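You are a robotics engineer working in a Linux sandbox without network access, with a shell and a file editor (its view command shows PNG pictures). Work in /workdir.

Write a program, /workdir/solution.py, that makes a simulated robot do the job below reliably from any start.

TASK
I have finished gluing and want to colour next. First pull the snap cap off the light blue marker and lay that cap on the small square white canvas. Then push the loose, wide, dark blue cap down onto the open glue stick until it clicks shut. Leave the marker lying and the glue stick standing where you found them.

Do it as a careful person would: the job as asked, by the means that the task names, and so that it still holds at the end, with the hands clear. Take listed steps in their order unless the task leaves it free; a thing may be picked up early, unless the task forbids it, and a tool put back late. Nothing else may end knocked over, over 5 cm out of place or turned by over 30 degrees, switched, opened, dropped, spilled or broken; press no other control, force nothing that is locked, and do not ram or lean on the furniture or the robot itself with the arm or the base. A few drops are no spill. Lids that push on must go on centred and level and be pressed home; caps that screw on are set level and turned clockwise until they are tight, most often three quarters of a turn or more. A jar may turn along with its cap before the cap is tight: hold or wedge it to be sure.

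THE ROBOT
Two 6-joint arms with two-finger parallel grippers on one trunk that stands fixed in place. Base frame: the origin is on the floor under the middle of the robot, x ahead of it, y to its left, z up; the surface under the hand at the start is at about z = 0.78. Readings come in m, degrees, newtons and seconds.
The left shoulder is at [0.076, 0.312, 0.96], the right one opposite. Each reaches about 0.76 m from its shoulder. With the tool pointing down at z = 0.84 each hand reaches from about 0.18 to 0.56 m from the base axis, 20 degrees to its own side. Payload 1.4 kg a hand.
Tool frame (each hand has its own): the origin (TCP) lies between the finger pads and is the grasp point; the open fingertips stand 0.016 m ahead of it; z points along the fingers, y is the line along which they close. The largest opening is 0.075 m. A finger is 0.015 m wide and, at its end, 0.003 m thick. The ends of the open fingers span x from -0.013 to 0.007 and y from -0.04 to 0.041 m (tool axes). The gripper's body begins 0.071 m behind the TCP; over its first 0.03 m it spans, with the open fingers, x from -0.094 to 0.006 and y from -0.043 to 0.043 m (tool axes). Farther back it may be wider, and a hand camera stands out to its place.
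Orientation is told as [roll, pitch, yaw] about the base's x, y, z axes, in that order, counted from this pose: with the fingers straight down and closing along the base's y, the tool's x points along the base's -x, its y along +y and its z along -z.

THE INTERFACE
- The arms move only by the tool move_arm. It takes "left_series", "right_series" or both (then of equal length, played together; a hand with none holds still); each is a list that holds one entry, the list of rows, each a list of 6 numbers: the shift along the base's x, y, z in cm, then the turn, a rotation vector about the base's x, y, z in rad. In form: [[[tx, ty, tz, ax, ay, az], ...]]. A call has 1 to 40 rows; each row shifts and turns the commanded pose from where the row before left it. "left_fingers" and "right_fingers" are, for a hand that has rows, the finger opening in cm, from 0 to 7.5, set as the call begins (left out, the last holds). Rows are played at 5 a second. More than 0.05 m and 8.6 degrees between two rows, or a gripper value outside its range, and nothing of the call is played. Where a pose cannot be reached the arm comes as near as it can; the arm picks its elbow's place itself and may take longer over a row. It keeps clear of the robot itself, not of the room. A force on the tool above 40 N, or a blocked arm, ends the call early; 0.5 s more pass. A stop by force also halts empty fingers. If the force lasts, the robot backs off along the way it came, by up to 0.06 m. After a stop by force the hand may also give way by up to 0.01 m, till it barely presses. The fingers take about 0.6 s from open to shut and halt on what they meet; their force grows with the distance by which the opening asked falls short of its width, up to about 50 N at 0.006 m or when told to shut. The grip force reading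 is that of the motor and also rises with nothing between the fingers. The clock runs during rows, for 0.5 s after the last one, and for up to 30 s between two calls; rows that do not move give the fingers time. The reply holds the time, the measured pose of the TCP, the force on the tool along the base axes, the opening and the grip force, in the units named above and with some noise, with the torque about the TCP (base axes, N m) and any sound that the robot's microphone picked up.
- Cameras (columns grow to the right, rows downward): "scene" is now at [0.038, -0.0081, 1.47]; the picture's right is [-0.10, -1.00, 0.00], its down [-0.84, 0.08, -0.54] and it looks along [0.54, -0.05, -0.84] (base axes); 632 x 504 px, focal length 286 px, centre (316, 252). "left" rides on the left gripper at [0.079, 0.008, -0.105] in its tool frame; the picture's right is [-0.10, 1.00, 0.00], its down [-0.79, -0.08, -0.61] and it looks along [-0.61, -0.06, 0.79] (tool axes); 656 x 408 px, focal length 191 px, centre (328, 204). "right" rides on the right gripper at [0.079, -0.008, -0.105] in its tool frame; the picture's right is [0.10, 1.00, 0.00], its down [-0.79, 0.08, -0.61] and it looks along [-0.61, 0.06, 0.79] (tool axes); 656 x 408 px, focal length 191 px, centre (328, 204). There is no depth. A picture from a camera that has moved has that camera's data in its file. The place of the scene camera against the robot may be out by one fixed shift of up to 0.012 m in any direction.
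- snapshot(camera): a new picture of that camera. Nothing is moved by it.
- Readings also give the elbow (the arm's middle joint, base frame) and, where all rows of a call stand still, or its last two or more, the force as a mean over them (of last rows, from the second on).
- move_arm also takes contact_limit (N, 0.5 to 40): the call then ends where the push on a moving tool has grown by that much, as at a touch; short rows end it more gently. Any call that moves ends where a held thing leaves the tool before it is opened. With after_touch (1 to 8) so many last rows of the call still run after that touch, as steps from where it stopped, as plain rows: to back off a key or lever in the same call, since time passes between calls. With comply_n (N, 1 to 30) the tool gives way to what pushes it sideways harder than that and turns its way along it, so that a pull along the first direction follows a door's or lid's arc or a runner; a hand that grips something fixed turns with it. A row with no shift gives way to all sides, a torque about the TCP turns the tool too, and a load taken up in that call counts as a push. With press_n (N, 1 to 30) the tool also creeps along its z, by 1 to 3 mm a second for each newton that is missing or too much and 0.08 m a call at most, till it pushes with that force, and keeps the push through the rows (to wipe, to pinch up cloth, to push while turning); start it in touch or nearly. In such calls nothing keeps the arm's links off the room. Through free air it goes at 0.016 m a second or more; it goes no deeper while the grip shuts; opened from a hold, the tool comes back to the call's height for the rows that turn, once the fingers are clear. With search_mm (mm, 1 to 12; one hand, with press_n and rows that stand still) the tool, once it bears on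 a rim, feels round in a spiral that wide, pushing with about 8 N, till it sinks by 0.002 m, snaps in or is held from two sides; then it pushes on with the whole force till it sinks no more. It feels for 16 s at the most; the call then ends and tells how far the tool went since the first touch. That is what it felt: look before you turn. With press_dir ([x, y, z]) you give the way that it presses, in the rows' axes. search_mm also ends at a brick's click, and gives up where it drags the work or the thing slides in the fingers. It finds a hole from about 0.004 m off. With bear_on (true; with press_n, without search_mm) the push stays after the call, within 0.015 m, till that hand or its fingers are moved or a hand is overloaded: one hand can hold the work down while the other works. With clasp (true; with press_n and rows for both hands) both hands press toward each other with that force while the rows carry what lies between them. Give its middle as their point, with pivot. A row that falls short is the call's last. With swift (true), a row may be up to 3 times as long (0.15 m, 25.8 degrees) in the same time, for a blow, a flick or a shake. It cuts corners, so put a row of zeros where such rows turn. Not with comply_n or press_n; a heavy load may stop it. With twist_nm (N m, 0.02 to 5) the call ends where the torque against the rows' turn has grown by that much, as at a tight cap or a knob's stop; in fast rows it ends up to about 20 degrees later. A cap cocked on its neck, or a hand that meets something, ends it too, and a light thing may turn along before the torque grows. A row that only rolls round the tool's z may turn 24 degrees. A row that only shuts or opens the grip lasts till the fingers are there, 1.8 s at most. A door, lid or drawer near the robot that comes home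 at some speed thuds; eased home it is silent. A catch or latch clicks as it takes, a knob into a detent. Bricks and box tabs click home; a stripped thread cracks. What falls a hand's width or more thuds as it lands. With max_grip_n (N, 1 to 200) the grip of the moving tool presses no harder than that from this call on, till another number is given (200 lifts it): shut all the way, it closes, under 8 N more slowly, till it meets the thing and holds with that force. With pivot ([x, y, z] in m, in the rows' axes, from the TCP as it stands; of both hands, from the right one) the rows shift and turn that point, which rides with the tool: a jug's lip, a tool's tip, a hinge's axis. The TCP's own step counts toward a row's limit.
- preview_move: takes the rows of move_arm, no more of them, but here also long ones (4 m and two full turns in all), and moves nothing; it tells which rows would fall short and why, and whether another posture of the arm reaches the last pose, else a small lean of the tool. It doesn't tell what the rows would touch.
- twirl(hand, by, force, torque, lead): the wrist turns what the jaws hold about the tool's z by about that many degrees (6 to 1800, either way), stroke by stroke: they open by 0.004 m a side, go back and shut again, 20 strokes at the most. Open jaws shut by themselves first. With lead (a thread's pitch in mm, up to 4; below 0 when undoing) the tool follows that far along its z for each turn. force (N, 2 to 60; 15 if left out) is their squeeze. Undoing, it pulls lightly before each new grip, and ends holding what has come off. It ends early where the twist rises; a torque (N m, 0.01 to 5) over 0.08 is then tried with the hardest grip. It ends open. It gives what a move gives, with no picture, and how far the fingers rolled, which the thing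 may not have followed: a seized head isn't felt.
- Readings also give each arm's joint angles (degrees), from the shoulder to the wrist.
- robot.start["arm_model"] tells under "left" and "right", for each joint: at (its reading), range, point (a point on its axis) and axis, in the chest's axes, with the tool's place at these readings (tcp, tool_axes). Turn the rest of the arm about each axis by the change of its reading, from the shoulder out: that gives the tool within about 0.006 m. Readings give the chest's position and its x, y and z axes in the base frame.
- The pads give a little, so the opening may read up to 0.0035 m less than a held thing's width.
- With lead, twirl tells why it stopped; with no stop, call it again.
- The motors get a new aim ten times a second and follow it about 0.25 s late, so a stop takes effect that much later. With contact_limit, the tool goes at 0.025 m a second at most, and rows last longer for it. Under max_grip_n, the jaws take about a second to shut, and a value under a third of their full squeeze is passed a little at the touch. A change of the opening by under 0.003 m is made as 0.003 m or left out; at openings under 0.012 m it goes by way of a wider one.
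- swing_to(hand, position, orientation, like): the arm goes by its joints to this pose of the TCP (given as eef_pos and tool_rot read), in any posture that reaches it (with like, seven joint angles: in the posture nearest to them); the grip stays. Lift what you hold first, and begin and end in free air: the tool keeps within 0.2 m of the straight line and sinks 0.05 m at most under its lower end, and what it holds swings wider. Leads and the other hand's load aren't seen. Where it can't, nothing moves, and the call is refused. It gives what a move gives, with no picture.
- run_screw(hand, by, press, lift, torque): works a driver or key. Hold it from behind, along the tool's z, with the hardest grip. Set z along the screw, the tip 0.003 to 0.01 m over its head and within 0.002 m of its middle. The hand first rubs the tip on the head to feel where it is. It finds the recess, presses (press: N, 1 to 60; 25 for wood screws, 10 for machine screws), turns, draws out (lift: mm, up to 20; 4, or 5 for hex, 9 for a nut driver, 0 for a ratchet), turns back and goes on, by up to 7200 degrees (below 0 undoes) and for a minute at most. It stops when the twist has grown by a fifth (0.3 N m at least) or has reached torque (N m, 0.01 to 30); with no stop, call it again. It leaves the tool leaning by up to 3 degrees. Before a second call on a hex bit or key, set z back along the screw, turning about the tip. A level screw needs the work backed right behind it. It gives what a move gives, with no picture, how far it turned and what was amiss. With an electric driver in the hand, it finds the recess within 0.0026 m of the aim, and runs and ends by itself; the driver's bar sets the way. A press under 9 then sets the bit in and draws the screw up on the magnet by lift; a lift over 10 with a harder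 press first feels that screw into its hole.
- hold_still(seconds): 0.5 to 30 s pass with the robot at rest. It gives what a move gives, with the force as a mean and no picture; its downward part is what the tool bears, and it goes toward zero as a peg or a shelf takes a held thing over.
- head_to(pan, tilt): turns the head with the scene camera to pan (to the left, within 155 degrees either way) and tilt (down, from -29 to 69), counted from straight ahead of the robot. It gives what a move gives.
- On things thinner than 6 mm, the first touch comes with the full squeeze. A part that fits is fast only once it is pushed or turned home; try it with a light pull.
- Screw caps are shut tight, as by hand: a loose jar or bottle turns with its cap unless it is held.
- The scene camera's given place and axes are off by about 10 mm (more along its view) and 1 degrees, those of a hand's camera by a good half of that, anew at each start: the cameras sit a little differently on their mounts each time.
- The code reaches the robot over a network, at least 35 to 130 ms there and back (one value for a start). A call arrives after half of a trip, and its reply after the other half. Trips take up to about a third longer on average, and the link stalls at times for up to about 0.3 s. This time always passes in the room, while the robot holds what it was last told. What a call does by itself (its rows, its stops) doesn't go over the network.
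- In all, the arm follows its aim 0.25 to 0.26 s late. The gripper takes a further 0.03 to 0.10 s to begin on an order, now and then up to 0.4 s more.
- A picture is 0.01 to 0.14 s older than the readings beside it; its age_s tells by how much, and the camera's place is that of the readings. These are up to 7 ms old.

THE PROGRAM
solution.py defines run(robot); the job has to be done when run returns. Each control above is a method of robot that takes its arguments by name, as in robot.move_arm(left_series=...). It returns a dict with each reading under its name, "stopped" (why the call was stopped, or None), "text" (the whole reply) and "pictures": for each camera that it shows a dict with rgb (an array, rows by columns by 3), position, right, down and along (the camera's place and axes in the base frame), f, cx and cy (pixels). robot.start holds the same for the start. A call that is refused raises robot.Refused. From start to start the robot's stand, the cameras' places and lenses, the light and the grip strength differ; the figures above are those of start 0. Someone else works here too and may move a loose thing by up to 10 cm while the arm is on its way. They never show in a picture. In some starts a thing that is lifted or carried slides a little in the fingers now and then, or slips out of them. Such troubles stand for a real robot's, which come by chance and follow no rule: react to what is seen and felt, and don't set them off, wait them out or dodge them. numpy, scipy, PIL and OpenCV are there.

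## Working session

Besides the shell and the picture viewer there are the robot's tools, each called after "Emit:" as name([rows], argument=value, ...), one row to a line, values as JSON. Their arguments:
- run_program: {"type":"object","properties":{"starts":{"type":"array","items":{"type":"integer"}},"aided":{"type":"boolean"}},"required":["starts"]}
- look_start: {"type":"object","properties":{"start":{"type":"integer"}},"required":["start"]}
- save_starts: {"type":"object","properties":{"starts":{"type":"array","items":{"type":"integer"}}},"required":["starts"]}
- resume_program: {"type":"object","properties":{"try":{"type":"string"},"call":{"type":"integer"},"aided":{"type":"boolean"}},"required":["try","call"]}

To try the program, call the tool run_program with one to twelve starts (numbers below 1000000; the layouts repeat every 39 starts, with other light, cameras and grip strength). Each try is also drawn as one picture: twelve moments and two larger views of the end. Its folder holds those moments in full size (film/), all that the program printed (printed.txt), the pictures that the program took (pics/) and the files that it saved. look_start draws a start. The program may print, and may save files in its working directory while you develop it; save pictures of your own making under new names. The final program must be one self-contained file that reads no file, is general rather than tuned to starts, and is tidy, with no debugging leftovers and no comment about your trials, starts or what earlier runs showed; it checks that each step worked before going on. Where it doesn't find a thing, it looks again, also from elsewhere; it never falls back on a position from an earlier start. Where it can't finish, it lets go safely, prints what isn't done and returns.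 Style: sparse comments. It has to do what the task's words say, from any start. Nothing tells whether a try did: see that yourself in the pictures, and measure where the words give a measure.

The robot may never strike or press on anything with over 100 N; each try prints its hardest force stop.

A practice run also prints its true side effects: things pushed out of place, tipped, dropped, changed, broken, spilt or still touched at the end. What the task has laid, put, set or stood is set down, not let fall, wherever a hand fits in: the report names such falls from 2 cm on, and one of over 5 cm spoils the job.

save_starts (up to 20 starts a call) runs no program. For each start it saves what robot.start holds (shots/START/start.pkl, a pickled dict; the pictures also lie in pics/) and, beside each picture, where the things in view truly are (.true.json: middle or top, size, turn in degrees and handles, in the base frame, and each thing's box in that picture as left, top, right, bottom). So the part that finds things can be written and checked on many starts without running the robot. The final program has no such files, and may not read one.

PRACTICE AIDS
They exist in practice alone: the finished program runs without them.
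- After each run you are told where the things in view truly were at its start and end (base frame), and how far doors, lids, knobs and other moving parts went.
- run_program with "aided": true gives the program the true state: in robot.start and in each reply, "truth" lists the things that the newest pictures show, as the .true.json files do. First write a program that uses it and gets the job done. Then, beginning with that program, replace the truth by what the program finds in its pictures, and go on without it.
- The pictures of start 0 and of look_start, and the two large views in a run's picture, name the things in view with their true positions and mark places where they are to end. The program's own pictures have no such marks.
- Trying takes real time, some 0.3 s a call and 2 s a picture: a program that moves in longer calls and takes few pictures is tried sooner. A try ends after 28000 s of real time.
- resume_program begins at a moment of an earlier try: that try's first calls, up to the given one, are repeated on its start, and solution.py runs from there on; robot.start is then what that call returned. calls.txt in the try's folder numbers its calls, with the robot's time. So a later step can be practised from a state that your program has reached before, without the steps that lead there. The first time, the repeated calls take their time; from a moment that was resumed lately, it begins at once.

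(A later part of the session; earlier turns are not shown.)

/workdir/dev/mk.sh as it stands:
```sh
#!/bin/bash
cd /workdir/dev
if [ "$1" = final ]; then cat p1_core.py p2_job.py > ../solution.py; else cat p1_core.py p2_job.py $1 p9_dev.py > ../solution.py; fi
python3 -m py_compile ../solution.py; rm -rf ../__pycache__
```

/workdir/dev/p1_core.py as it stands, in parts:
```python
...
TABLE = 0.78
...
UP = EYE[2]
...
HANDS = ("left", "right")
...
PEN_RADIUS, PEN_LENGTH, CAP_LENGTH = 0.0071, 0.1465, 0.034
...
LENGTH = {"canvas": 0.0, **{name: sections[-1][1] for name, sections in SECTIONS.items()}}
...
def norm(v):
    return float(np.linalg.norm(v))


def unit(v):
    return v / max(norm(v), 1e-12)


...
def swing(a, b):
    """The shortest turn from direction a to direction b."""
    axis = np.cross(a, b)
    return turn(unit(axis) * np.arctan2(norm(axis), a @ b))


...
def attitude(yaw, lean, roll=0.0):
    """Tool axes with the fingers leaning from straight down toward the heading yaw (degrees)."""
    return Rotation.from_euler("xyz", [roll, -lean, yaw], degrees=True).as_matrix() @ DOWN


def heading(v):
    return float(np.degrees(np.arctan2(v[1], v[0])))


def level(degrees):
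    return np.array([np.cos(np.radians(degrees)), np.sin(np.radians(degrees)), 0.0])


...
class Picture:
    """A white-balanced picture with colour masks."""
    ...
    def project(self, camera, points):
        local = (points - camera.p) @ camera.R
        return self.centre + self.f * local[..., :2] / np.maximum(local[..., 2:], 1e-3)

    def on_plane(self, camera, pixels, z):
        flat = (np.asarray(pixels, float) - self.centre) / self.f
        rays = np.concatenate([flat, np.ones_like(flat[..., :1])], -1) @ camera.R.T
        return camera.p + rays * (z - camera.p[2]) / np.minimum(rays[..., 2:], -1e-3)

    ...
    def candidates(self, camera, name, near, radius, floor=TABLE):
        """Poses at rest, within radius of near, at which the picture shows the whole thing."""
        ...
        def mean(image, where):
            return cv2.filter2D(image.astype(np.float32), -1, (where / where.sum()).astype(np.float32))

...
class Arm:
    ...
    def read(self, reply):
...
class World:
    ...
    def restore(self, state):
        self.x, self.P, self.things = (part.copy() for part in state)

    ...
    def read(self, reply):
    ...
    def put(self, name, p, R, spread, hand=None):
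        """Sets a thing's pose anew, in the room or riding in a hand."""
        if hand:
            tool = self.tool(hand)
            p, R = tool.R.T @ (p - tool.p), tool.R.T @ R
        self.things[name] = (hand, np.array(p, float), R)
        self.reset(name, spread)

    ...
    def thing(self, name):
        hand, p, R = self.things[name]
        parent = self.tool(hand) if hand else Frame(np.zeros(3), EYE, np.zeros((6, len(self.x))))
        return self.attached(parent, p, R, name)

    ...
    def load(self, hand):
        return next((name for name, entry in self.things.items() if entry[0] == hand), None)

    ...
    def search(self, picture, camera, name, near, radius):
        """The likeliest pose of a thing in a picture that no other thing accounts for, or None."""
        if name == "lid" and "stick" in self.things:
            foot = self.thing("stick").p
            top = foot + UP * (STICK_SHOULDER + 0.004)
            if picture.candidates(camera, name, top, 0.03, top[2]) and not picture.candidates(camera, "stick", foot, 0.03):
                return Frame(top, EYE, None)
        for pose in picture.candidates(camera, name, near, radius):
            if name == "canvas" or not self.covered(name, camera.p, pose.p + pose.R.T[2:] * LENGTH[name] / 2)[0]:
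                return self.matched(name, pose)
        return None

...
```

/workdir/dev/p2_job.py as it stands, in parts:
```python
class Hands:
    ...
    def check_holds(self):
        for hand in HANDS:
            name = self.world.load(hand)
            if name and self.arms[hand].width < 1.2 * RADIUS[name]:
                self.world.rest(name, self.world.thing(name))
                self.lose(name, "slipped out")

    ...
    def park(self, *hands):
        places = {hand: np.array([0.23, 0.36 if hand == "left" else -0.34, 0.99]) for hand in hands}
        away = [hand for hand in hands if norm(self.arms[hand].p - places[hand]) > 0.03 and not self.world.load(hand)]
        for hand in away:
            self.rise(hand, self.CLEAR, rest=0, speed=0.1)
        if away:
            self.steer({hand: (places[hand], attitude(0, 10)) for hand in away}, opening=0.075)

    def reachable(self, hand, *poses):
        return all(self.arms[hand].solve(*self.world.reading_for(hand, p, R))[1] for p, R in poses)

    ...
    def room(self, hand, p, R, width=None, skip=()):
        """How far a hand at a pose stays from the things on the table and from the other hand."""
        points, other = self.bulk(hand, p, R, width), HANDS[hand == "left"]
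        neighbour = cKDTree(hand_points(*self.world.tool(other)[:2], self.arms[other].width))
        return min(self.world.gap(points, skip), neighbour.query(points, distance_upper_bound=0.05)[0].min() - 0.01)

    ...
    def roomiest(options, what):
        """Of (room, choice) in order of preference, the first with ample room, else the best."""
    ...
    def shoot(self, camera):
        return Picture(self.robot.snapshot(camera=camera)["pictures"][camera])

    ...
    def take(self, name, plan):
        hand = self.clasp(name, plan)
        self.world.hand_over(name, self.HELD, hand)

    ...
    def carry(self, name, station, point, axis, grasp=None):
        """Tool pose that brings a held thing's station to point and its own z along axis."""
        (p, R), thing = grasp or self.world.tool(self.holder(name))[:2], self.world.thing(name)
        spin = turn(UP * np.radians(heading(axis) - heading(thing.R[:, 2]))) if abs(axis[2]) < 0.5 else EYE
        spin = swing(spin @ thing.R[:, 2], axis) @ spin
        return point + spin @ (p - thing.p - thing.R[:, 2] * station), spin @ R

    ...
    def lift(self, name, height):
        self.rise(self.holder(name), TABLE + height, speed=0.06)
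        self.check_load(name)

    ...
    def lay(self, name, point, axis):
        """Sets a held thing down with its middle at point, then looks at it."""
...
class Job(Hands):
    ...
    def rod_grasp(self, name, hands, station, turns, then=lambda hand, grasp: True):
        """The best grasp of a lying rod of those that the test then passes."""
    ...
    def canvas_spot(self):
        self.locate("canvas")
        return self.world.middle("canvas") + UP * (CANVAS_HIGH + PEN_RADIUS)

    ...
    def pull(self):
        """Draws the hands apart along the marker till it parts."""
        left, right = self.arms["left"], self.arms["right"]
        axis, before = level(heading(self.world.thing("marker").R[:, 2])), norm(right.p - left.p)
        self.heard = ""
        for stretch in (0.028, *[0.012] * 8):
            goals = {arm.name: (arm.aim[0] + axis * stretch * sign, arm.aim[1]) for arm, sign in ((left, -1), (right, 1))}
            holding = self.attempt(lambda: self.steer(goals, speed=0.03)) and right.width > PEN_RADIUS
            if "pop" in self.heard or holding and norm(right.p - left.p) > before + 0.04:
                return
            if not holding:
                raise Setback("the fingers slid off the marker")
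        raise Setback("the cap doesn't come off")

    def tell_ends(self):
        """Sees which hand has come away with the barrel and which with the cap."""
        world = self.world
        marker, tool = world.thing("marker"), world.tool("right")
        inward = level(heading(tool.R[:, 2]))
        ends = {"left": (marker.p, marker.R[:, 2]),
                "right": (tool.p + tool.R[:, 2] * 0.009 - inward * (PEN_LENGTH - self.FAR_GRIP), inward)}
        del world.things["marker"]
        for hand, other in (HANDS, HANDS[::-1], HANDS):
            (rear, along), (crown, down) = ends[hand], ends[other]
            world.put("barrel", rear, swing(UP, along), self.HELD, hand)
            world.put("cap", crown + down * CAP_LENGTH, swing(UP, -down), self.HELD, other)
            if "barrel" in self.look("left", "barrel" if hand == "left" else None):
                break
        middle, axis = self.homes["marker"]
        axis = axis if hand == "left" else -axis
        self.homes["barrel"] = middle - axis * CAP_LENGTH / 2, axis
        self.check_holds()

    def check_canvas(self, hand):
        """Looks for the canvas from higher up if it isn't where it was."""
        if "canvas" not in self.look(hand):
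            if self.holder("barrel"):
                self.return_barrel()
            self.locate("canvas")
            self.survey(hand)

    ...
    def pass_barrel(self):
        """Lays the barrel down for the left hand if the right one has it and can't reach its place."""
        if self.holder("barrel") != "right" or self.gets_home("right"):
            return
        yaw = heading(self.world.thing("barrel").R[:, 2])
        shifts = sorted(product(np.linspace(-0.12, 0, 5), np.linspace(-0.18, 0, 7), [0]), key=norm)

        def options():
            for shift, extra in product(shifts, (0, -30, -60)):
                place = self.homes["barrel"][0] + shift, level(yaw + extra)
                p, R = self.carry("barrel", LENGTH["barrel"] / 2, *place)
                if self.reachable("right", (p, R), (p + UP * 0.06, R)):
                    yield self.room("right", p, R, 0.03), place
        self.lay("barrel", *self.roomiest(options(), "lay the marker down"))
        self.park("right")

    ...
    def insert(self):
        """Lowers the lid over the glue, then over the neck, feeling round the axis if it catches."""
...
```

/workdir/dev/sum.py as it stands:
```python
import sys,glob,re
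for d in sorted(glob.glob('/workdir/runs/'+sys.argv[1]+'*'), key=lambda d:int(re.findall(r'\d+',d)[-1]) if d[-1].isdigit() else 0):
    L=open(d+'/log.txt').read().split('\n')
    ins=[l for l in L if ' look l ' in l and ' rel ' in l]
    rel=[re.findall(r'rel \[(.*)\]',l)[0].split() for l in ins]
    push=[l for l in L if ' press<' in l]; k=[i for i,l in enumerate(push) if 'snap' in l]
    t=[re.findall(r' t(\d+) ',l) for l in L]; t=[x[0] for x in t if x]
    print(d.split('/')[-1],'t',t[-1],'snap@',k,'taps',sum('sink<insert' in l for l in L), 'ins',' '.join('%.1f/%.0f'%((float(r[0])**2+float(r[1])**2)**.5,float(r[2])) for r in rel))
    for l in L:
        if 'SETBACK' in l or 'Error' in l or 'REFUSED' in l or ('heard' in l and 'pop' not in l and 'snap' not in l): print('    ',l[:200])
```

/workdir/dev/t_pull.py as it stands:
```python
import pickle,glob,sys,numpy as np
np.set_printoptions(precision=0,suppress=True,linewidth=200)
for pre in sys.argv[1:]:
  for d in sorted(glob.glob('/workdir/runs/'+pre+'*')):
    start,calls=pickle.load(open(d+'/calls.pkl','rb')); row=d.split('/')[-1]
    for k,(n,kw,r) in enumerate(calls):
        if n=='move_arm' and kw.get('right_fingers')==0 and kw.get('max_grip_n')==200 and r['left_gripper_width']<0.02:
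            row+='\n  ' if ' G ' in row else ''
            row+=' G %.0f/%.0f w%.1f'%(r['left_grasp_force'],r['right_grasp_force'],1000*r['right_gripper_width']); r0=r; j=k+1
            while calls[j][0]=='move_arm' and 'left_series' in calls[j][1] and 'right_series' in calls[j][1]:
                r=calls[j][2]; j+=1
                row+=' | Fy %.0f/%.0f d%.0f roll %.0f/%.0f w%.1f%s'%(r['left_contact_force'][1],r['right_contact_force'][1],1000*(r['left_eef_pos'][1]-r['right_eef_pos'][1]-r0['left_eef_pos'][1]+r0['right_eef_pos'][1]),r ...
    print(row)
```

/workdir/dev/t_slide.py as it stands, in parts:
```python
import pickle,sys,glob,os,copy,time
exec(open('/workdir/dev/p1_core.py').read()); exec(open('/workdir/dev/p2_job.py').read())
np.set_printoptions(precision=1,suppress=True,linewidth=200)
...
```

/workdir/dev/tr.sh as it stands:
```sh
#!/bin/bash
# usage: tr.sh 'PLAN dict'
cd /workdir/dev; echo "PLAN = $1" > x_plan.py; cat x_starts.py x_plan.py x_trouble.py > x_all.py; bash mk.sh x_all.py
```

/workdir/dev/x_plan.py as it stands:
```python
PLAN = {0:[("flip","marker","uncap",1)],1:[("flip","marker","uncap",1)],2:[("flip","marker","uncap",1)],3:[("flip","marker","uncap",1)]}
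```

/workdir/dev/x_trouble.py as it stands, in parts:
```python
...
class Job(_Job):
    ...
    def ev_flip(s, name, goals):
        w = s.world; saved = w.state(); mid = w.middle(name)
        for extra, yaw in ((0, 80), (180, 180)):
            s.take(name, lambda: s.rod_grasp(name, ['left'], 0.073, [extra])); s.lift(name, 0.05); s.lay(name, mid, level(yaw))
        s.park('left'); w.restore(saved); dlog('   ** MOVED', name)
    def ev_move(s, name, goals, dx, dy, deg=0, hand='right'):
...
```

View /workdir/view/a.png

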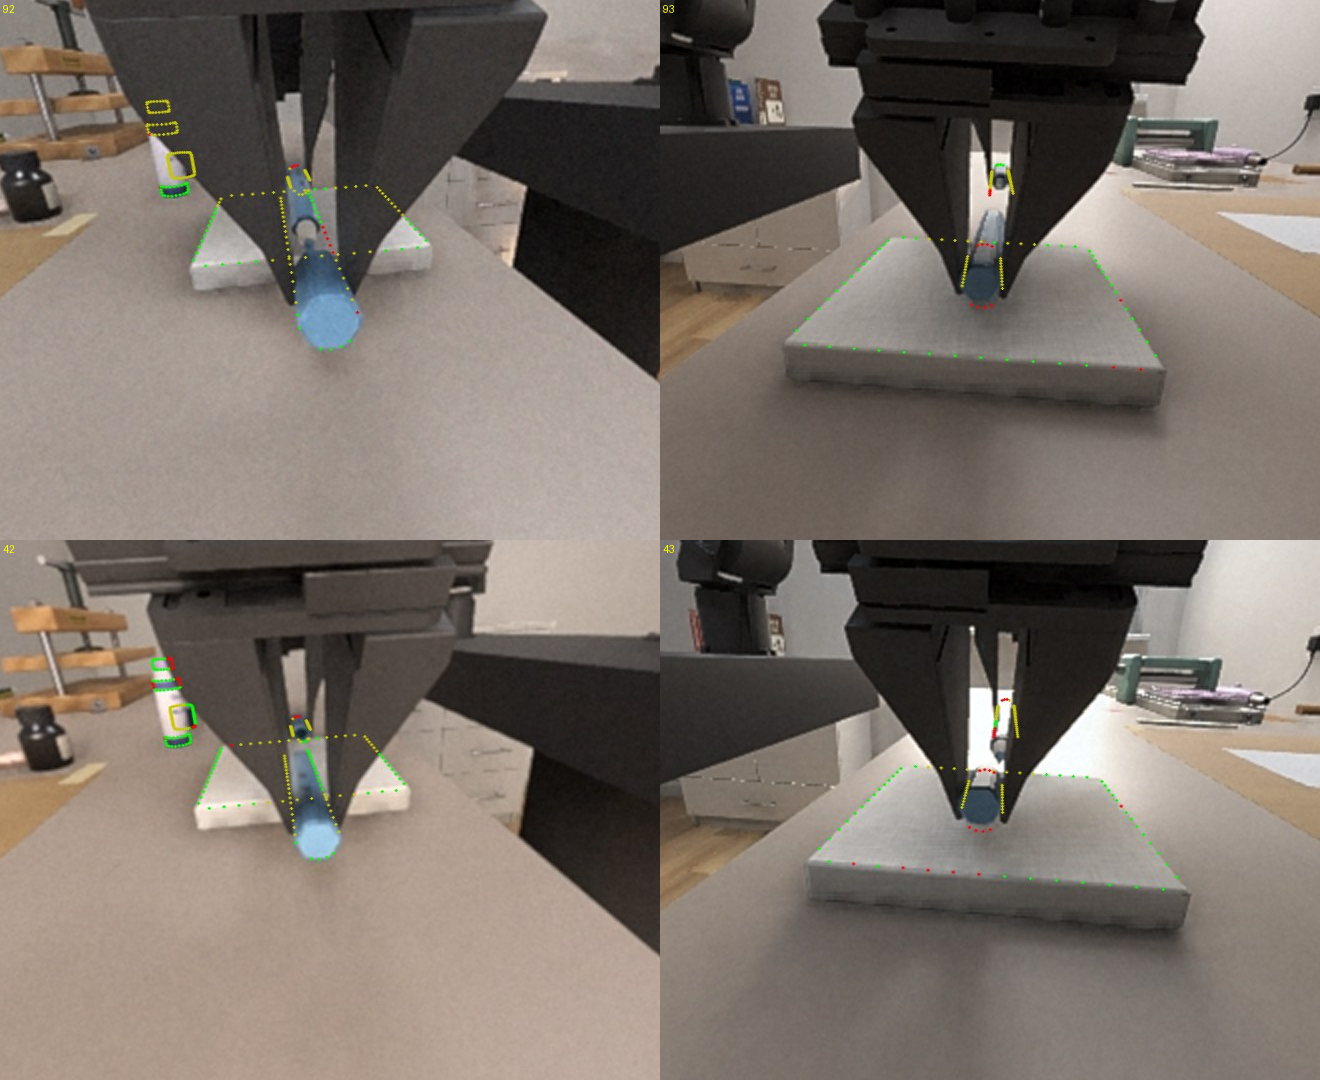

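```bash
cd /workdir; python3 - <<'E'
s=open('dev/p2_job.py').read()
a=s.index('    def tell_ends(self):'); b=s.index('    def check_canvas(self, hand):')
new='''    def tell_ends(self):
        """Sees from the head which hand has come away with the barrel and which with the cap."""
        world, picture = self.world, self.shoot("scene")
        marker, tool = world.thing("marker"), world.tool("right")
        inward = level(heading(tool.R[:, 2]))
        ends = {"left": (marker.p, marker.R[:, 2]),
                "right": (tool.p + tool.R[:, 2] * 0.009 - inward * (PEN_LENGTH - self.FAR_GRIP), inward)}
        blue = picture.on_plane(picture.frame, np.argwhere(picture.masks["sky"])[:, ::-1], tool.p[2] - 0.008)

        def shaft(hand):
            """The length of blue that shows beyond where a cap in that hand would end."""
            end, along = ends[hand]
            near = blue[np.linalg.norm(blue - end - along * 0.075, axis=1) < 0.03]
            return np.ptp(near @ along) if len(near) else 0
        hand, other = HANDS[::-1] if shaft("right") > shaft("left") + 0.02 else HANDS
        (rear, along), (crown, down) = ends[hand], ends[other]
        del world.things["marker"]
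        world.put("barrel", rear, swing(UP, along), self.HELD, hand)
        world.put("cap", crown + down * CAP_LENGTH, swing(UP, -down), self.HELD, other)
        middle, axis = self.homes["marker"]
        axis = axis if hand == "left" else -axis
        self.homes["barrel"] = middle - axis * CAP_LENGTH / 2, axis
        self.check_holds()

'''
s=s[:a]+new+s[b:]
s=s.replace('''            goals = {arm.name: (arm.aim[0] + axis * stretch * sign, arm.aim[1]) for arm, sign in ((left, -1), (right, 1))}
''','''            goals = {arm.name: (arm.aim[0] + way * stretch, arm.aim[1]) for arm, way in ((left, -axis), (right, axis))}
''')
open('dev/p2_job.py','w').write(s)
s=open('dev/p1_core.py').read()
s=s.replace('''            if picture.candidates(camera, name, top, 0.03, top[2]) and not picture.candidates(camera, "stick", foot, 0.03):
                return''','''            perched = picture.candidates(camera, name, top, 0.03, top[2])
            if perched and not picture.candidates(camera, "stick", foot, 0.03):
                return''')
open('dev/p1_core.py','w').write(s)
s=open('dev/x_trouble.py').read()
old=s[s.index("        for extra, yaw in ((0, 80), (180, 180)):"):s.index("        s.park('left'); w.restore(saved)")]
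new='''        spot = s.canvas_spot()
        for hand, extra, at, yaw in (('left', 0, spot, -90), ('right', 180, spot, 180), ('left', 180, mid, 180)):
            s.take(name, lambda: s.rod_grasp(name, [hand], 0.073, [extra])); s.lift(name, 0.05); s.lay(name, at, level(yaw)); s.park(hand)
'''
open('dev/x_trouble.py','w').write(s.replace(old,new))
E
cat > dev/t_ends.py <<'E'
import sys,glob,pickle,re,numpy as np
sys.path.insert(0,'/workdir/dev'); from p1_core import *
from PIL import Image
ims=[]
for pre in sys.argv[1:]:
  for d in sorted(glob.glob('/workdir/runs/'+pre+'*')):
    start,calls=pickle.load(open(d+'/calls.pkl','rb')); L=open(d+'/log.txt').read()
    ks=[k for k,c in enumerate(calls) if isinstance(c[2],dict) and 'heard: pop' in c[2].get('text','')]
    if not ks or calls[ks[0]+1][1].get('camera')!='scene': print(d,'no'); continue
    k=ks[0]; pic=Picture(calls[k+1][2]['pictures']['scene'])
    t={h:np.array(re.findall(r'\n%d t\d+ pull\S* %s tcp \[(.*?)\]'%(k+1,h),L)[0].split(),float)/1000 for h in 'lr'}
    ax=unit((t['r']-t['l'])*[1,1,0]); blue=pic.on_plane(pic.frame,np.argwhere(pic.masks['sky'])[:,::-1],t['r'][2]-0.008)
    out=[]
    for end,al in ((t['l']-ax*0.018,ax),(t['r']+ax*0.012,-ax)):
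        near=blue[np.linalg.norm((blue-end-al*0.075)[:,:2],axis=1)<0.03]; out.append('%d px %.0f mm dx %.0f'%(len(near),1000*np.ptp(near@al) if len(near) else 0, 1000*(near[:,0].mean()-end[0]) if len(near) else 0))
    print(d.split('/')[-1],out)
    c=pic.project(pic.frame,(t['l']+t['r'])/2).astype(int); raw=calls[k+1][2]['pictures']['scene']['rgb']
    ims.append(Image.fromarray(raw).crop((c[0]-70,c[1]-35,c[0]+70,c[1]+35)).resize((420,210),Image.BICUBIC))
o=Image.new('RGB',(1260,210*(-(-len(ims)//3))))
for i,m in enumerate(ims): o.paste(m,(i%3*420,i//3*210))
o.save('/workdir/view/a.png')
E
bash dev/tr.sh '{0:[("flip","marker","uncap",1)],1:[("flip","marker","uncap",1)],2:[("flip","marker","uncap",1)],3:[("flip","marker","uncap",1)]}'
```

```text
(no output)
```

Emit:
run_program(starts=[0,1,2,3,23,24])

```text
start 0: the program ran to its end; ended at 411 s after 244 calls; force stops 0; side effects: none; picture: runs/018_start0/film.png
truly, at the start (base frame, m): marker middle [0.466, 0.25, 0.787], turned -90.0 degrees; glue stick middle [0.46, -0.02, 0.823], turned -90.0 degrees; glue stick cap middle [0.47, -0.1, 0.793], turned -90.0 degrees; small canvas middle [0.34, 0.12, 0.788], turned -90.0 degrees; ink bottle cap middle [0.568, 0.021, 0.829], turned -140.0 degrees; ink bottle middle [0.568, 0.021, 0.806], turned -140.0 degrees; marker cap middle [0.526, 0.25, 0.787], turned -90.0 degrees; burnisher middle [0.618, 0.555, 0.783], turned -3.0 degrees
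truly, at the end (base frame, m): marker middle [0.472, 0.247, 0.787], turned 90.0 degrees; glue stick middle [0.458, -0.022, 0.823], turned -90.0 degrees; marker cap middle [0.337, 0.121, 0.803], turned 0.0 degrees; small canvas middle [0.34, 0.12, 0.788], turned -90.0 degrees; glue stick cap middle [0.458, -0.022, 0.863], turned -82.0 degrees
truly, parts that move: press platen slides from 0 (shut) to 41 (open) mm: 0 at the start, 0 to 0 on the way, 0 at the end; screw handle turns from 0 (shut) to 360 (open) degrees: 0 at the start, 0 to 0 on the way, 0 at the end
Done.

start 1: the program ran to its end; ended at 278 s after 160 calls; force stops 0; side effects: marker sky was pushed out of place; picture: runs/018_start1/film.png
truly, at the start (base frame, m): marker middle [0.566, 0.2, 0.787], turned -90.0 degrees; glue stick middle [0.56, -0.07, 0.823], turned -90.0 degrees; small canvas middle [0.44, 0.07, 0.788], turned -90.0 degrees; glue stick cap middle [0.57, -0.15, 0.793], turned -90.0 degrees
truly, at the end (base frame, m): marker middle [0.601, 0.085, 0.787], turned -60.0 degrees; glue stick middle [0.56, -0.07, 0.823], turned -90.0 degrees; marker cap middle [0.439, 0.071, 0.803], turned 0.0 degrees; small canvas middle [0.441, 0.07, 0.788], turned -90.0 degrees; glue stick cap middle [0.57, -0.15, 0.793], turned -90.0 degrees
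Setback: the marker slipped out
Setback: no room or reach to take the barrel
Setback: no room or reach to take the barrel
Setback: no room or reach to take the barrel
Setback: no room or reach to take the barrel
Setback: no room or reach to take the barrel
Not done: putting the marker back; capping the glue stick

start 2: the program ran to its end; ended at 405 s after 250 calls; force stops 0; side effects: none; picture: runs/018_start2/film.png
truly, at the start (base frame, m): marker middle [0.466, 0.2, 0.787], turned -90.0 degrees; glue stick middle [0.46, -0.07, 0.823], turned -90.0 degrees; glue stick cap middle [0.47, -0.15, 0.793], turned -90.0 degrees; small canvas middle [0.34, 0.07, 0.788], turned -90.0 degrees; ink bottle cap middle [0.568, -0.029, 0.829], turned -140.0 degrees; ink bottle middle [0.568, -0.029, 0.806], turned -140.0 degrees; burnisher middle [0.618, 0.505, 0.783], turned -3.0 degrees; marker cap middle [0.526, 0.2, 0.787], turned -90.0 degrees; marker middle [0.663, -0.021, 0.787], turned -73.0 degrees
truly, at the end (base frame, m): marker middle [0.468, 0.204, 0.788], turned 91.0 degrees; glue stick middle [0.461, -0.07, 0.823], turned -90.0 degrees; marker cap middle [0.339, 0.071, 0.803], turned -1.0 degrees; small canvas middle [0.34, 0.07, 0.788], turned -90.0 degrees; glue stick cap middle [0.461, -0.07, 0.863], turned -79.0 degrees
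truly, parts that move: press platen slides from 0 (shut) to 41 (open) mm: 0 at the start, 0 to 0 on the way, 0 at the end; screw handle turns from 0 (shut) to 360 (open) degrees: 0 at the start, 0 to 0 on the way, 0 at the end
Done.

start 3: the program ran to its end; ended at 251 s after 139 calls; force stops 0; side effects: marker sky was pushed out of place; picture: runs/018_start3/film.png
truly, at the start (base frame, m): marker middle [0.516, 0.2, 0.787], turned -90.0 degrees; glue stick middle [0.51, -0.07, 0.823], turned -90.0 degrees; small canvas middle [0.39, 0.07, 0.788], turned -90.0 degrees; glue stick cap middle [0.52, -0.15, 0.793], turned -90.0 degrees; ink bottle cap middle [0.618, -0.028, 0.829], turned -140.0 degrees; ink bottle middle [0.618, -0.028, 0.806], turned -140.0 degrees
truly, at the end (base frame, m): marker middle [0.541, 0.119, 0.788], turned -57.0 degrees; glue stick middle [0.51, -0.07, 0.823], turned -90.0 degrees; marker cap middle [0.388, 0.073, 0.803], turned 1.0 degrees; small canvas middle [0.39, 0.07, 0.788], turned -90.0 degrees; glue stick cap middle [0.52, -0.15, 0.793], turned -90.0 degrees
Setback: no room or reach to take the barrel
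Setback: no room or reach to take the barrel
Setback: no room or reach to take the barrel
Setback: no room or reach to take the barrel
Setback: no room or reach to take the barrel
Not done: putting the marker back; capping the glue stick

start 23: the program ran to its end; ended at 272 s after 173 calls; force stops 0; side effects: none; picture: runs/018_start23/film.png
truly, at the start (base frame, m): marker middle [0.516, 0.2, 0.787], turned -90.0 degrees; glue stick middle [0.51, -0.07, 0.823], turned -90.0 degrees; glue stick cap middle [0.52, -0.15, 0.793], turned -90.0 degrees; small canvas middle [0.39, 0.07, 0.788], turned -90.0 degrees; ink bottle cap middle [0.618, -0.029, 0.829], turned -140.0 degrees; ink bottle middle [0.618, -0.029, 0.806], turned -140.0 degrees
truly, at the end (base frame, m): marker middle [0.518, 0.195, 0.787], turned -90.0 degrees; glue stick middle [0.51, -0.07, 0.823], turned -90.0 degrees; marker cap middle [0.39, 0.073, 0.803], turned -179.0 degrees; small canvas middle [0.39, 0.07, 0.788], turned -90.0 degrees; glue stick cap middle [0.51, -0.07, 0.863], turned -81.0 degrees
truly, parts that move: press platen slides from 0 (shut) to 41 (open) mm: 0 at the start, 0 to 0 on the way, 0 at the end; screw handle turns from 0 (shut) to 360 (open) degrees: 0 at the start, 0 to 0 on the way, 0 at the end
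Done.

start 24: the program ran to its end; ended at 191 s after 114 calls; force stops 0; side effects: none; picture: runs/018_start24/film.png
truly, at the start (base frame, m): marker middle [0.466, 0.2, 0.787], turned -90.0 degrees; glue stick middle [0.46, -0.07, 0.823], turned -90.0 degrees; glue stick cap middle [0.47, -0.15, 0.793], turned -90.0 degrees; small canvas middle [0.34, 0.07, 0.788], turned -90.0 degrees; ink bottle cap middle [0.568, -0.029, 0.829], turned -140.0 degrees; ink bottle middle [0.568, -0.029, 0.806], turned -140.0 degrees; burnisher middle [0.618, 0.505, 0.783], turned -3.0 degrees; marker cap middle [0.526, 0.2, 0.787], turned -90.0 degrees; marker middle [0.663, -0.021, 0.787], turned -73.0 degrees
truly, at the end (base frame, m): marker middle [0.468, 0.197, 0.787], turned -91.0 degrees; glue stick middle [0.46, -0.07, 0.823], turned -90.0 degrees; marker cap middle [0.339, 0.069, 0.803], turned -178.0 degrees; small canvas middle [0.34, 0.07, 0.788], turned -90.0 degrees; glue stick cap middle [0.46, -0.07, 0.863], turned -80.0 degrees
truly, parts that move: press platen slides from 0 (shut) to 41 (open) mm: 0 at the start, 0 to 0 on the way, 0 at the end; screw handle turns from 0 (shut) to 360 (open) degrees: 0 at the start, 0 to 0 on the way, 0 at the end
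Done.
```

```bash
cd /workdir; python3 dev/t_ends.py 018; python3 dev/sum.py 018
```

```text
018_start0 ['0 px 0 mm dx 0', '120 px 58 mm dx 10']
018_start1 ['0 px 0 mm dx 0', '71 px 53 mm dx 16']
018_start2 ['0 px 0 mm dx 0', '171 px 59 mm dx -5']
018_start23 ['64 px 47 mm dx 20', '0 px 0 mm dx 0']
018_start24 ['94 px 49 mm dx -1', '1 px 0 mm dx -4']
018_start3 ['0 px 0 mm dx 0', '59 px 43 mm dx -21']
018_start0 t 411 snap@ [5] taps 14 ins 2.0/104 0.8/89 0.6/84 1.1/81 0.6/80 3.1/76 0.7/72 1.5/70
018_start1 t 278 snap@ [] taps 0 ins 
        !! SETBACK the marker slipped out
        !! SETBACK no room or reach to take the barrel
        !! SETBACK no room or reach to take the barrel
        !! SETBACK no room or reach to take the barrel
        !! SETBACK no room or reach to take the barrel
        !! SETBACK no room or reach to take the barrel
018_start2 t 405 snap@ [5] taps 15 ins 1.1/104 0.4/90 0.4/85 1.9/82 1.7/80 1.1/81 1.3/72 1.2/70
018_start3 t 251 snap@ [] taps 0 ins 
        !! SETBACK no room or reach to take the barrel
        !! SETBACK no room or reach to take the barrel
        !! SETBACK no room or reach to take the barrel
        !! SETBACK no room or reach to take the barrel
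        !! SETBACK no room or reach to take the barrel
018_start23 t 272 snap@ [5] taps 28 ins 1.3/103 1.2/89 2.2/85 0.7/84 1.4/82 1.6/83 1.3/82 1.0/80 0.9/81 1.7/82 0.3/72 0.9/70
018_start24 t 191 snap@ [5] taps 5 ins 2.5/105 1.6/89 0.4/83 1.6/75 1.3/70
```

View /workdir/view/a.png

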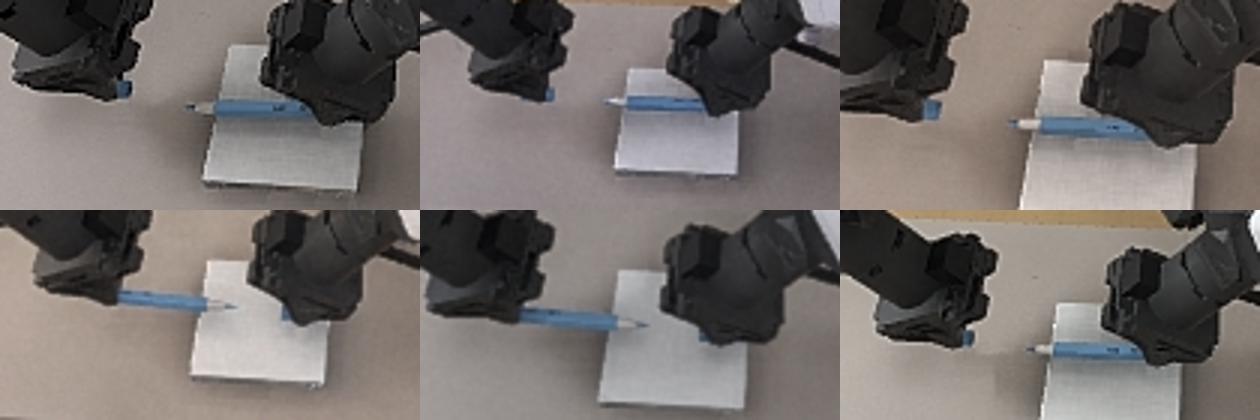

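```bash
cd /workdir; grep -A75 'MOVED' runs/018_start1/log.txt | cut -c1-200 | tail -62; echo; grep -A80 'heard: pop' runs/018_start3/log.txt | cut -c1-200 | tail -22
```

```text
98 t173 grip<free_hands l tcp [515.9 195.8 827.6] lag [-2  1 -2] Fz-1 w46.4 
99 t175 rise<park<free_hands l tcp [516.7 195.5 912.7] lag [-1  1 -9] Fz-2 w46.4  miss [ 0.8 -0.2 -2.3] 0.4
100 t179 park<free_hands l tcp [238.8 356.2 989.4] lag [3 2 1] Fz2 w75.0 
102 scene
103 t184 travel<approach<clasp<take<unc l tcp [536.3 208.4 914.3] lag [-1  1  3] Fz-1 w46.0  miss [ 2.1  1.5 -0.7] 0.3
104 t185 travel<approach<clasp<take<unc l tcp [534.4 206.9 884.1] lag [2 1 7] Fz2 w46.0  miss [0.1 0.1 0.9] 0.4
105 look l lid,marker,stick dtool [1.2 0.4 0.8] 0.1 marker[574.0 196.1 787.1]
106 t188 rise<travel<approach<clasp<tak l tcp [536.3 206.8 915.7] lag [-1  1 -8] Fz-2 w46.0  miss [ 0.7 -0.5  0.7] 0.3
107 t189 travel<approach<clasp<take<unc l tcp [517.4 195.9 917.4] lag [ 1  2 -4] Fz1 w46.0  miss [0.6 0.3 2.4] 0.5
108 t190 travel<approach<clasp<take<unc l tcp [516.1 195.0 883.9] lag [1 2 7] Fz1 w46.0  miss [-0.7 -0.6  0.7] 0.2
109 look l canvas,lid,marker,stick dtool [-0.2 -0.0  0.2] 0.1
110 t193 approach<clasp<take<uncap l tcp [517.7 194.9 828.8] lag [3 0 7] Fz1 w46.0  miss [ 1.2 -1.1  0.5] 0.2
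111 look l canvas,lid,marker,stick dtool [-0.1 -0.5  0.5] 0.1
112 t195 approach<clasp<take<uncap l tcp [515.7 194.0 804.0] lag [ 3 -1  4] Fz1 w46.0  miss [-0.9 -2.1 -2.3] 0.5
113 look l canvas,lid,marker,stick dtool [0.2 1.0 0.3] 0.2
114 t196 approach<clasp<take<uncap l tcp [516.9 196.5 799.5] lag [ 3 -1  7] Fz2 w46.0  miss [0.5 0.5 1.2] 0.4
115 look l canvas,lid,marker,stick dtool [ 0.4  0.4 -0.2] 0.1
116 t199 grip<clasp<take<uncap l tcp [517.3 196.8 799.4] lag [ 3 -1  7] Fz2 w12.6 
117 t201 rise<lift<uncap l tcp [518.5 197.0 831.3] lag [-2  0 -5] Fz-1 w12.6  miss [1.2 0.1 1.3] 0.2
118 look l canvas,lid,marker,stick dtool [-0.1 -0.2  0.5] 0.2 marker@l[574.8 197.2 820.0]
119 t208 convey<uncap l tcp [447.1 179.1 831.9] lag [1 3 1] Fz0 w12.6  miss [ 1.1 -0.2 -1.2] 0.3
120 look l canvas,marker dtool [ 2.4 -0.8  1.3] 0.6 marker@l[449.4 122.1 821.4]
121 t215 travel<approach<clasp<uncap r tcp [452.7  57.7 914.6] lag [ 3 -2  3] Fz-1 w46.0  miss [ 3.5 -2.1  0.5] 1.0
122 look l canvas,marker dtool [ 0.0  0.1 -0.0] 0.0 marker@l[449.5 122.3 821.7]
123 look r canvas,marker dtool [-1.6 -0.4  1.1] 0.3 marker@l[449.1 122.9 821.9]
124 t219 approach<clasp<uncap r tcp [450.3  61.2 860.2] lag [ 4 -1  7] Fz1 w46.0  miss [1.5 0.5 0.8] 0.7
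125 look l canvas,marker dtool [0.0 0.0 0.0] 0.0 marker@l[449.1 122.7 822.0]
126 look r canvas,marker dtool [-0.1 -1.1  0.5] 0.2 marker@l[449.2 123.0 821.8]
127 t222 approach<clasp<uncap r tcp [449.3  62.1 837.6] lag [4 0 8] Fz0 w46.0  miss [0.3 1.3 0.5] 0.5
128 look r canvas,marker dtool [ 0.5 -0.3  0.5] 0.1 marker@l[449.3 123.2 821.9]
129 t224 approach<clasp<uncap r tcp [450.3  62.3 830.1] lag [4 1 9] Fz2 w46.0  miss [1.2 1.3 1.1] 0.5
130 t225 settle<approach<clasp<uncap r tcp [447.7  61.7 827.7] lag [ 2 -1  5] Fz-0 w46.0  miss [-1.4  0.7 -1.3] 0.3
131 t226 settle<approach<clasp<uncap r tcp [449.0  61.4 827.2] lag [0 1 3] Fz0 w46.0  miss [-0.1  0.4 -1.8] 0.2
132 look r canvas,marker dtool [ 0.4 -0.0  0.6] 0.0 marker@l[449.2 123.3 821.9]
133 t229 grip<clasp<uncap r tcp [449.3  61.8 827.8] lag [0 2 3] Fz0 w12.8 
134 t231 pull<uncap l tcp [448.4 182.0 835.4] lag [  0 -22   3] Fz-0 w12.6 
134 t231 pull<uncap r tcp [449.6  58.0 826.3] lag [ 1 26  3] Fz-0 w12.8 
135 t232 pull<uncap l tcp [453.0 215.3 832.2] lag [ 4 -1  1] Fz1 w12.6  heard: pop
135 t232 pull<uncap r tcp [450.4  23.2 819.8] lag [ 3  2 -5] Fz0 w12.8  heard: pop
136 scene
137 t239 convey<lay<pass_barrel<lay_cap r tcp [554.7  50.6 825.2] lag [3 0 5] Fz0 w12.8  miss [ 2.4 -1.9 -2.2] 0.7
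138 look r barrel,canvas,stick dtool [-1.9  0.8 -0.7] 0.6 barrel@r[592.7  73.6 817.2] cap@l[452.9 215.5 820.4]
139 t243 lay<pass_barrel<lay_cap r tcp [553.9  53.4 800.4] lag [3 3 5] Fz0 w12.8  miss [ 1.6  1.6 -0.9] 0.3
140 look r canvas,cap,stick dtool [-0.7  0.0 -1.8] 0.2 barrel@r[592.3  77.1 792.5] cap@l[453.8 215.2 818.8]
141 t245 lay<pass_barrel<lay_cap r tcp [553.0  54.2 795.3] lag [2 1 3] Fz1 w12.8  miss [0.7 2.4 3.0] 0.4
142 t246 relax<release<lay<pass_barrel< r tcp [554.5  53.9 799.3] lag [1 0 0] Fz0 w12.8 
143 t248 grip<release<lay<pass_barrel<l r tcp [555.3  55.2 799.1] lag [ 2  1 -1] Fz-0 w23.8 
144 t251 rise<lay<pass_barrel<lay_cap r tcp [556.6  56.0 858.4] lag [  1  -2 -13] Fz-3 w23.8  miss [ 1.3  0.7 -0.7] 0.3
145 look r barrel,canvas,stick dtool [3.3 4.6 0.5] 0.5 canvas[448.9  70.2 779.9] stick[567.9 -70.1 822.8] barrel[592.6  74.9 791.4] cap@l[455.9 219.8 818.7]
146 t253 rise<park<pass_barrel<lay_cap r tcp [561.4  62.5 920.2] lag [ 3 -1  7] Fz-4 w23.8  miss [1.5 1.9 5.2] 0.8
147 t259 park<pass_barrel<lay_cap r tcp [ 243.2 -339.5  991.4] lag [5 0 2] Fz1 w75.0 
148 look l barrel,canvas dtool [-1.4 -1.1  0.6] 0.1 canvas[446.7  68.9 779.9] barrel[593.3  75.5 788.2] cap@l[453.7 218.6 818.6]
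149 t263 convey<lay<lay_cap l tcp [447.1  71.4 834.8] lag [0 3 3] Fz-0 w12.6  miss [0.7 3.5 1.3] 0.3
150 look l barrel,canvas,lid,stick dtool [-0.3 -0.2 -0.2] 0.1 cap@l[446.9  72.1 820.9]
151 t264 lay<lay_cap l tcp [445.3  68.1 828.3] lag [2 1 6] Fz2 w12.6  miss [-1.3  0.2  1.1] 0.4
152 look l barrel,canvas,lid,stick dtool [ 0.3 -0.1  0.3] 0.1 cap@l[445.7  69.0 814.9]
153 t266 lay<lay_cap l tcp [448.2  66.8 820.5] lag [4 0 7] Fz1 w12.6  miss [ 1.6 -1.0  2.3] 0.3
154 t267 relax<release<lay<lay_cap l tcp [448.5  67.0 821.6] lag [ 0  1 -1] Fz-0 w12.6 
155 t269 grip<release<lay<lay_cap l tcp [448.6  66.3 822.6] lag [1 1 0] Fz0 w24.6 
156 t271 rise<lay<lay_cap l tcp [450.8  66.2 881.5] lag [ 0  1 -7] Fz-2 w24.6  miss [ 2.2 -0.1 -1.2] 0.4
157 look l barrel,canvas,cap,lid,stick dtool [ 1.7 -0.5 -0.1] 0.2 canvas[447.8  66.8 779.9] stick[566.1 -73.8 822.9] lid[ 575.7 -153.4  792.2] barrel[595.3  74.0 787.2] cap[446.2  70.4 807.1]
158 look l barrel,canvas,cap,lid,stick dtool [ 0.1 -0.1 -0.0] 0.0

124 look r barrel dtool [ 3.1  1.8 -0.0] 0.0 barrel[530.6 112.8 791.2] cap@l[398.2 222.7 821.9]
125 t225 rise<park<pass_barrel<lay_cap r tcp [495.6  88.3 900.4] lag [ -2  -1 -13] Fz-4 w23.8  miss [ -1.8  -1.7 -14.6] 1.6
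126 t231 park<pass_barrel<lay_cap r tcp [ 236.5 -340.4  987.5] lag [ 1 -1 -3] Fz-2 w74.8 
127 look l barrel,canvas,lid,stick dtool [-1.9 -1.0  1.1] 0.1 canvas[392.0  71.7 780.0] stick[513.3 -68.1 822.8] lid[ 524.0 -148.3  792.2] barrel[531.3 113.3 789.3] cap@l[395.9 221.8 822.9]
128 t235 convey<lay<lay_cap l tcp [391.1  77.0 830.6] lag [-4  3  0] Fz0 w13.8  miss [-0.6  3.8 -0.0] 0.4
129 look l barrel,canvas,lid,stick dtool [ 1.9 -0.8  0.2] 0.6 canvas[393.1  70.4 780.0] stick[513.0 -70.5 822.8] lid[ 523.0 -150.7  792.2] cap@l[393.2  74.7 820.2]
130 t236 lay<lay_cap l tcp [392.9  72.9 825.4] lag [3 0 5] Fz2 w13.8  miss [ 1.1 -0.3  1.1] 0.4
131 look l barrel,canvas,lid,stick dtool [ 0.0 -0.1 -0.2] 0.1 cap@l[393.2  71.3 814.6]
132 t238 lay<lay_cap l tcp [391.8  73.2 815.1] lag [2 0 5] Fz2 w13.8  miss [ 0.1  0.0 -0.1] 0.2
133 t240 relax<release<lay<lay_cap l tcp [390.6  73.5 814.9] lag [-2  1 -3] Fz-1 w13.8 
134 t241 grip<release<lay<lay_cap l tcp [390.9  73.7 815.0] lag [-2  2 -3] Fz-1 w24.0 
135 t244 rise<lay<lay_cap l tcp [391.8  73.4 875.2] lag [-2  1 -7] Fz-3 w24.0  miss [ 0.9 -0.3  0.2] 0.2
136 look l barrel,canvas,cap,lid,stick dtool [-0.3  0.8  0.2] 0.2 cap[390.5  74.0 804.9]
137 look l barrel,canvas,cap,lid,stick dtool [-0.0 -0.2 -0.0] 0.0
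138 t246 rise<park<lay_cap l tcp [392.4  74.0 914.6] lag [-2  0 -8] Fz-3 w24.0  miss [ 0.9  0.1 -0.4] 0.2
139 t251 park<lay_cap l tcp [235.6 359.0 986.9] lag [ 0 -1 -3] Fz-1 w74.5 
   !! SETBACK no room or reach to take the barrel
   !! SETBACK no room or reach to take the barrel
   !! SETBACK no room or reach to take the barrel
   !! SETBACK no room or reach to take the barrel
   !! SETBACK no room or reach to take the barrel
cpu 36
```

```bash
cd /workdir; grep -A22 'MOVED' runs/018_start1/log.txt | cut -c1-220; grep -B8 'MOVED' runs/018_start1/log.txt | cut -c1-220; python3 dev/t_pull.py 018
```

```text
   ** MOVED marker
86 t158 travel<approach<clasp<take<unc l tcp [517.8 197.0 921.4] lag [-4  2  2] Fz-1 w45.6  miss [-3.1  4.1  6.4] 0.4
87 t159 travel<approach<clasp<take<unc l tcp [521.0 192.7 884.2] lag [1 1 7] Fz2 w45.6  miss [ 0.1 -0.2  0.9] 0.1
88 look l canvas,lid,marker,stick dtool [-1.1 -0.5  1.5] 1.8 marker[574.0 195.2 787.1] stick[565.5 -74.7 822.8] lid[ 575.9 -154.9  792.2]
89 t162 approach<clasp<take<uncap l tcp [515.8 194.4 830.5] lag [1 0 9] Fz2 w45.6  miss [-1.0 -0.5  2.2] 0.4
90 look l canvas,lid,marker,stick dtool [ 0.2 -0.1  0.6] 0.1
91 t164 approach<clasp<take<uncap l tcp [517.2 195.6 806.2] lag [ 2 -1  7] Fz2 w45.6  miss [ 0.1  0.5 -0.1] 0.5
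92 look l canvas,lid,marker,stick dtool [-0.2  0.1  0.8] 0.1
93 t165 approach<clasp<take<uncap l tcp [516.2 195.2 797.4] lag [1 0 6] Fz2 w45.6  miss [-1.0  0.1 -1.0] 0.4
94 look l canvas,lid,marker,stick dtool [ 0.1 -0.0  0.2] 0.1
95 t168 grip<clasp<take<uncap l tcp [516.9 195.0 797.3] lag [2 0 6] Fz2 w13.8 
   !! SETBACK the marker slipped out
96 t170 rise<lift<uncap l tcp [517.1 194.9 827.8] lag [-3  1 -8] Fz-0 w0.0 stopped in row 7 (left hand): the held thing left the tool; the commanded pose is now the measured one stopped in row 7 (left hand): the held thi
97 t171 relax<free_hands l tcp [516.7 195.4 827.8] lag [-1  1 -2] Fz-0 w0.0 
98 t173 grip<free_hands l tcp [515.9 195.8 827.6] lag [-2  1 -2] Fz-1 w46.4 
99 t175 rise<park<free_hands l tcp [516.7 195.5 912.7] lag [-1  1 -9] Fz-2 w46.4  miss [ 0.8 -0.2 -2.3] 0.4
100 t179 park<free_hands l tcp [238.8 356.2 989.4] lag [3 2 1] Fz2 w75.0 
102 scene
103 t184 travel<approach<clasp<take<unc l tcp [536.3 208.4 914.3] lag [-1  1  3] Fz-1 w46.0  miss [ 2.1  1.5 -0.7] 0.3
104 t185 travel<approach<clasp<take<unc l tcp [534.4 206.9 884.1] lag [2 1 7] Fz2 w46.0  miss [0.1 0.1 0.9] 0.4
105 look l lid,marker,stick dtool [1.2 0.4 0.8] 0.1 marker[574.0 196.1 787.1]
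106 t188 rise<travel<approach<clasp<tak l tcp [536.3 206.8 915.7] lag [-1  1 -8] Fz-2 w46.0  miss [ 0.7 -0.5  0.7] 0.3
107 t189 travel<approach<clasp<take<unc l tcp [517.4 195.9 917.4] lag [ 1  2 -4] Fz1 w46.0  miss [0.6 0.3 2.4] 0.5
78 look l  dtool [0.0 0.0 0.0] 0.0 marker@l[578.5 192.6 796.7]
79 t140 lay<ev_flip<travel<approach<cl l tcp [571.9 191.7 800.3] lag [ 3  0 10] Fz3 w13.6  miss [0.2 0.6 3.1] 0.2
80 t142 relax<release<lay<ev_flip<trav l tcp [571.1 192.4 800.3] lag [-1  1 -2] Fz-2 w13.6 
81 t144 grip<release<lay<ev_flip<trave l tcp [571.0 192.3 800.0] lag [-2  1 -3] Fz-0 w24.4 
82 t146 rise<lay<ev_flip<travel<approa l tcp [571.3 192.2 859.7] lag [ -2   2 -10] Fz-1 w24.4  miss [ 0.3 -0.1 -0.3] 0.1
83 look l marker,stick dtool [ 0.4  0.5 -0.1] 0.0 marker[576.8 192.9 791.6]
84 t149 rise<park<ev_flip<travel<appro l tcp [571.5 193.0 915.3] lag [ -2   2 -10] Fz-3 w24.4  miss [-0.2  0.3  0.3] 0.1
85 t154 park<ev_flip<travel<approach<c l tcp [241.4 355.9 991.0] lag [2 2 2] Fz2 w74.8 
   ** MOVED marker
018_start0 G 50/50 w14.1 | Fy -8/11 d7 roll -5/-4 w14.1 | Fy -1/4 d72 roll -1/-0 w14.1 pop
018_start1 G 58/58 w12.8 | Fy -7/11 d7 roll -4/-3 w12.8 | Fy -0/2 d76 roll -1/-0 w12.8 pop
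018_start2 G 56/56 w13.8 | Fy -8/11 d6 roll -5/-4 w13.8 | Fy 1/2 d75 roll -1/0 w13.8 pop
018_start23 G 58/58 w13.8 | Fy -8/9 d8 roll -4/-3 w13.8 | Fy -1/4 d73 roll -1/-0 w13.8 pop
018_start24 G 56/55 w13.8 | Fy -8/11 d7 roll -5/-4 w13.8 | Fy -1/3 d76 roll -1/0 w13.8 pop
018_start3 G 51/51 w13.8 | Fy -6/10 d7 roll -4/-3 w13.8 | Fy -1/3 d75 roll -1/0 w13.8 pop
```

```bash
cd /workdir; python3 - <<'E'
s=open('dev/p2_job.py').read()
a=s.index('        yaw = heading(self.world.thing("barrel").R[:, 2])\n'); b=s.index('        self.lay("barrel", *self.roomiest(options(), "lay the marker down"))')
new='''        yaw = heading(self.world.thing("barrel").R[:, 2])

        def options():
            for y, x in product((0.06, 0.0, -0.06), np.linspace(0.49, 0.25, 9)):
                place = np.array([x, y, TABLE + PEN_RADIUS]), level(yaw)
                p, R = self.carry("barrel", LENGTH["barrel"] / 2, *place)
                taker = place[0] - place[1] * 0.03 + UP * 0.1, attitude(yaw + 180, 28)
                if self.reachable("right", (p, R), (p + UP * 0.06, R)) and self.reachable("left", taker):
                    yield self.room("right", p, R, 0.03), place
'''
s=s[:a]+new+s[b:]
open('dev/p2_job.py','w').write(s)
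E
bash dev/tr.sh '{0:[("flip","marker","uncap",1)],1:[("flip","marker","uncap",1)],2:[("flip","marker","uncap",1)],3:[("flip","marker","uncap",1)],4:[("drop","barrel","convey",1,0.5)],5:[("drop","cap","convey",1,0.3)],6:[("drop","marker","convey",1,0.6)],7:[("drop","lid","bring_lid",2,0.0)]}'
```

```text
(no output)
```

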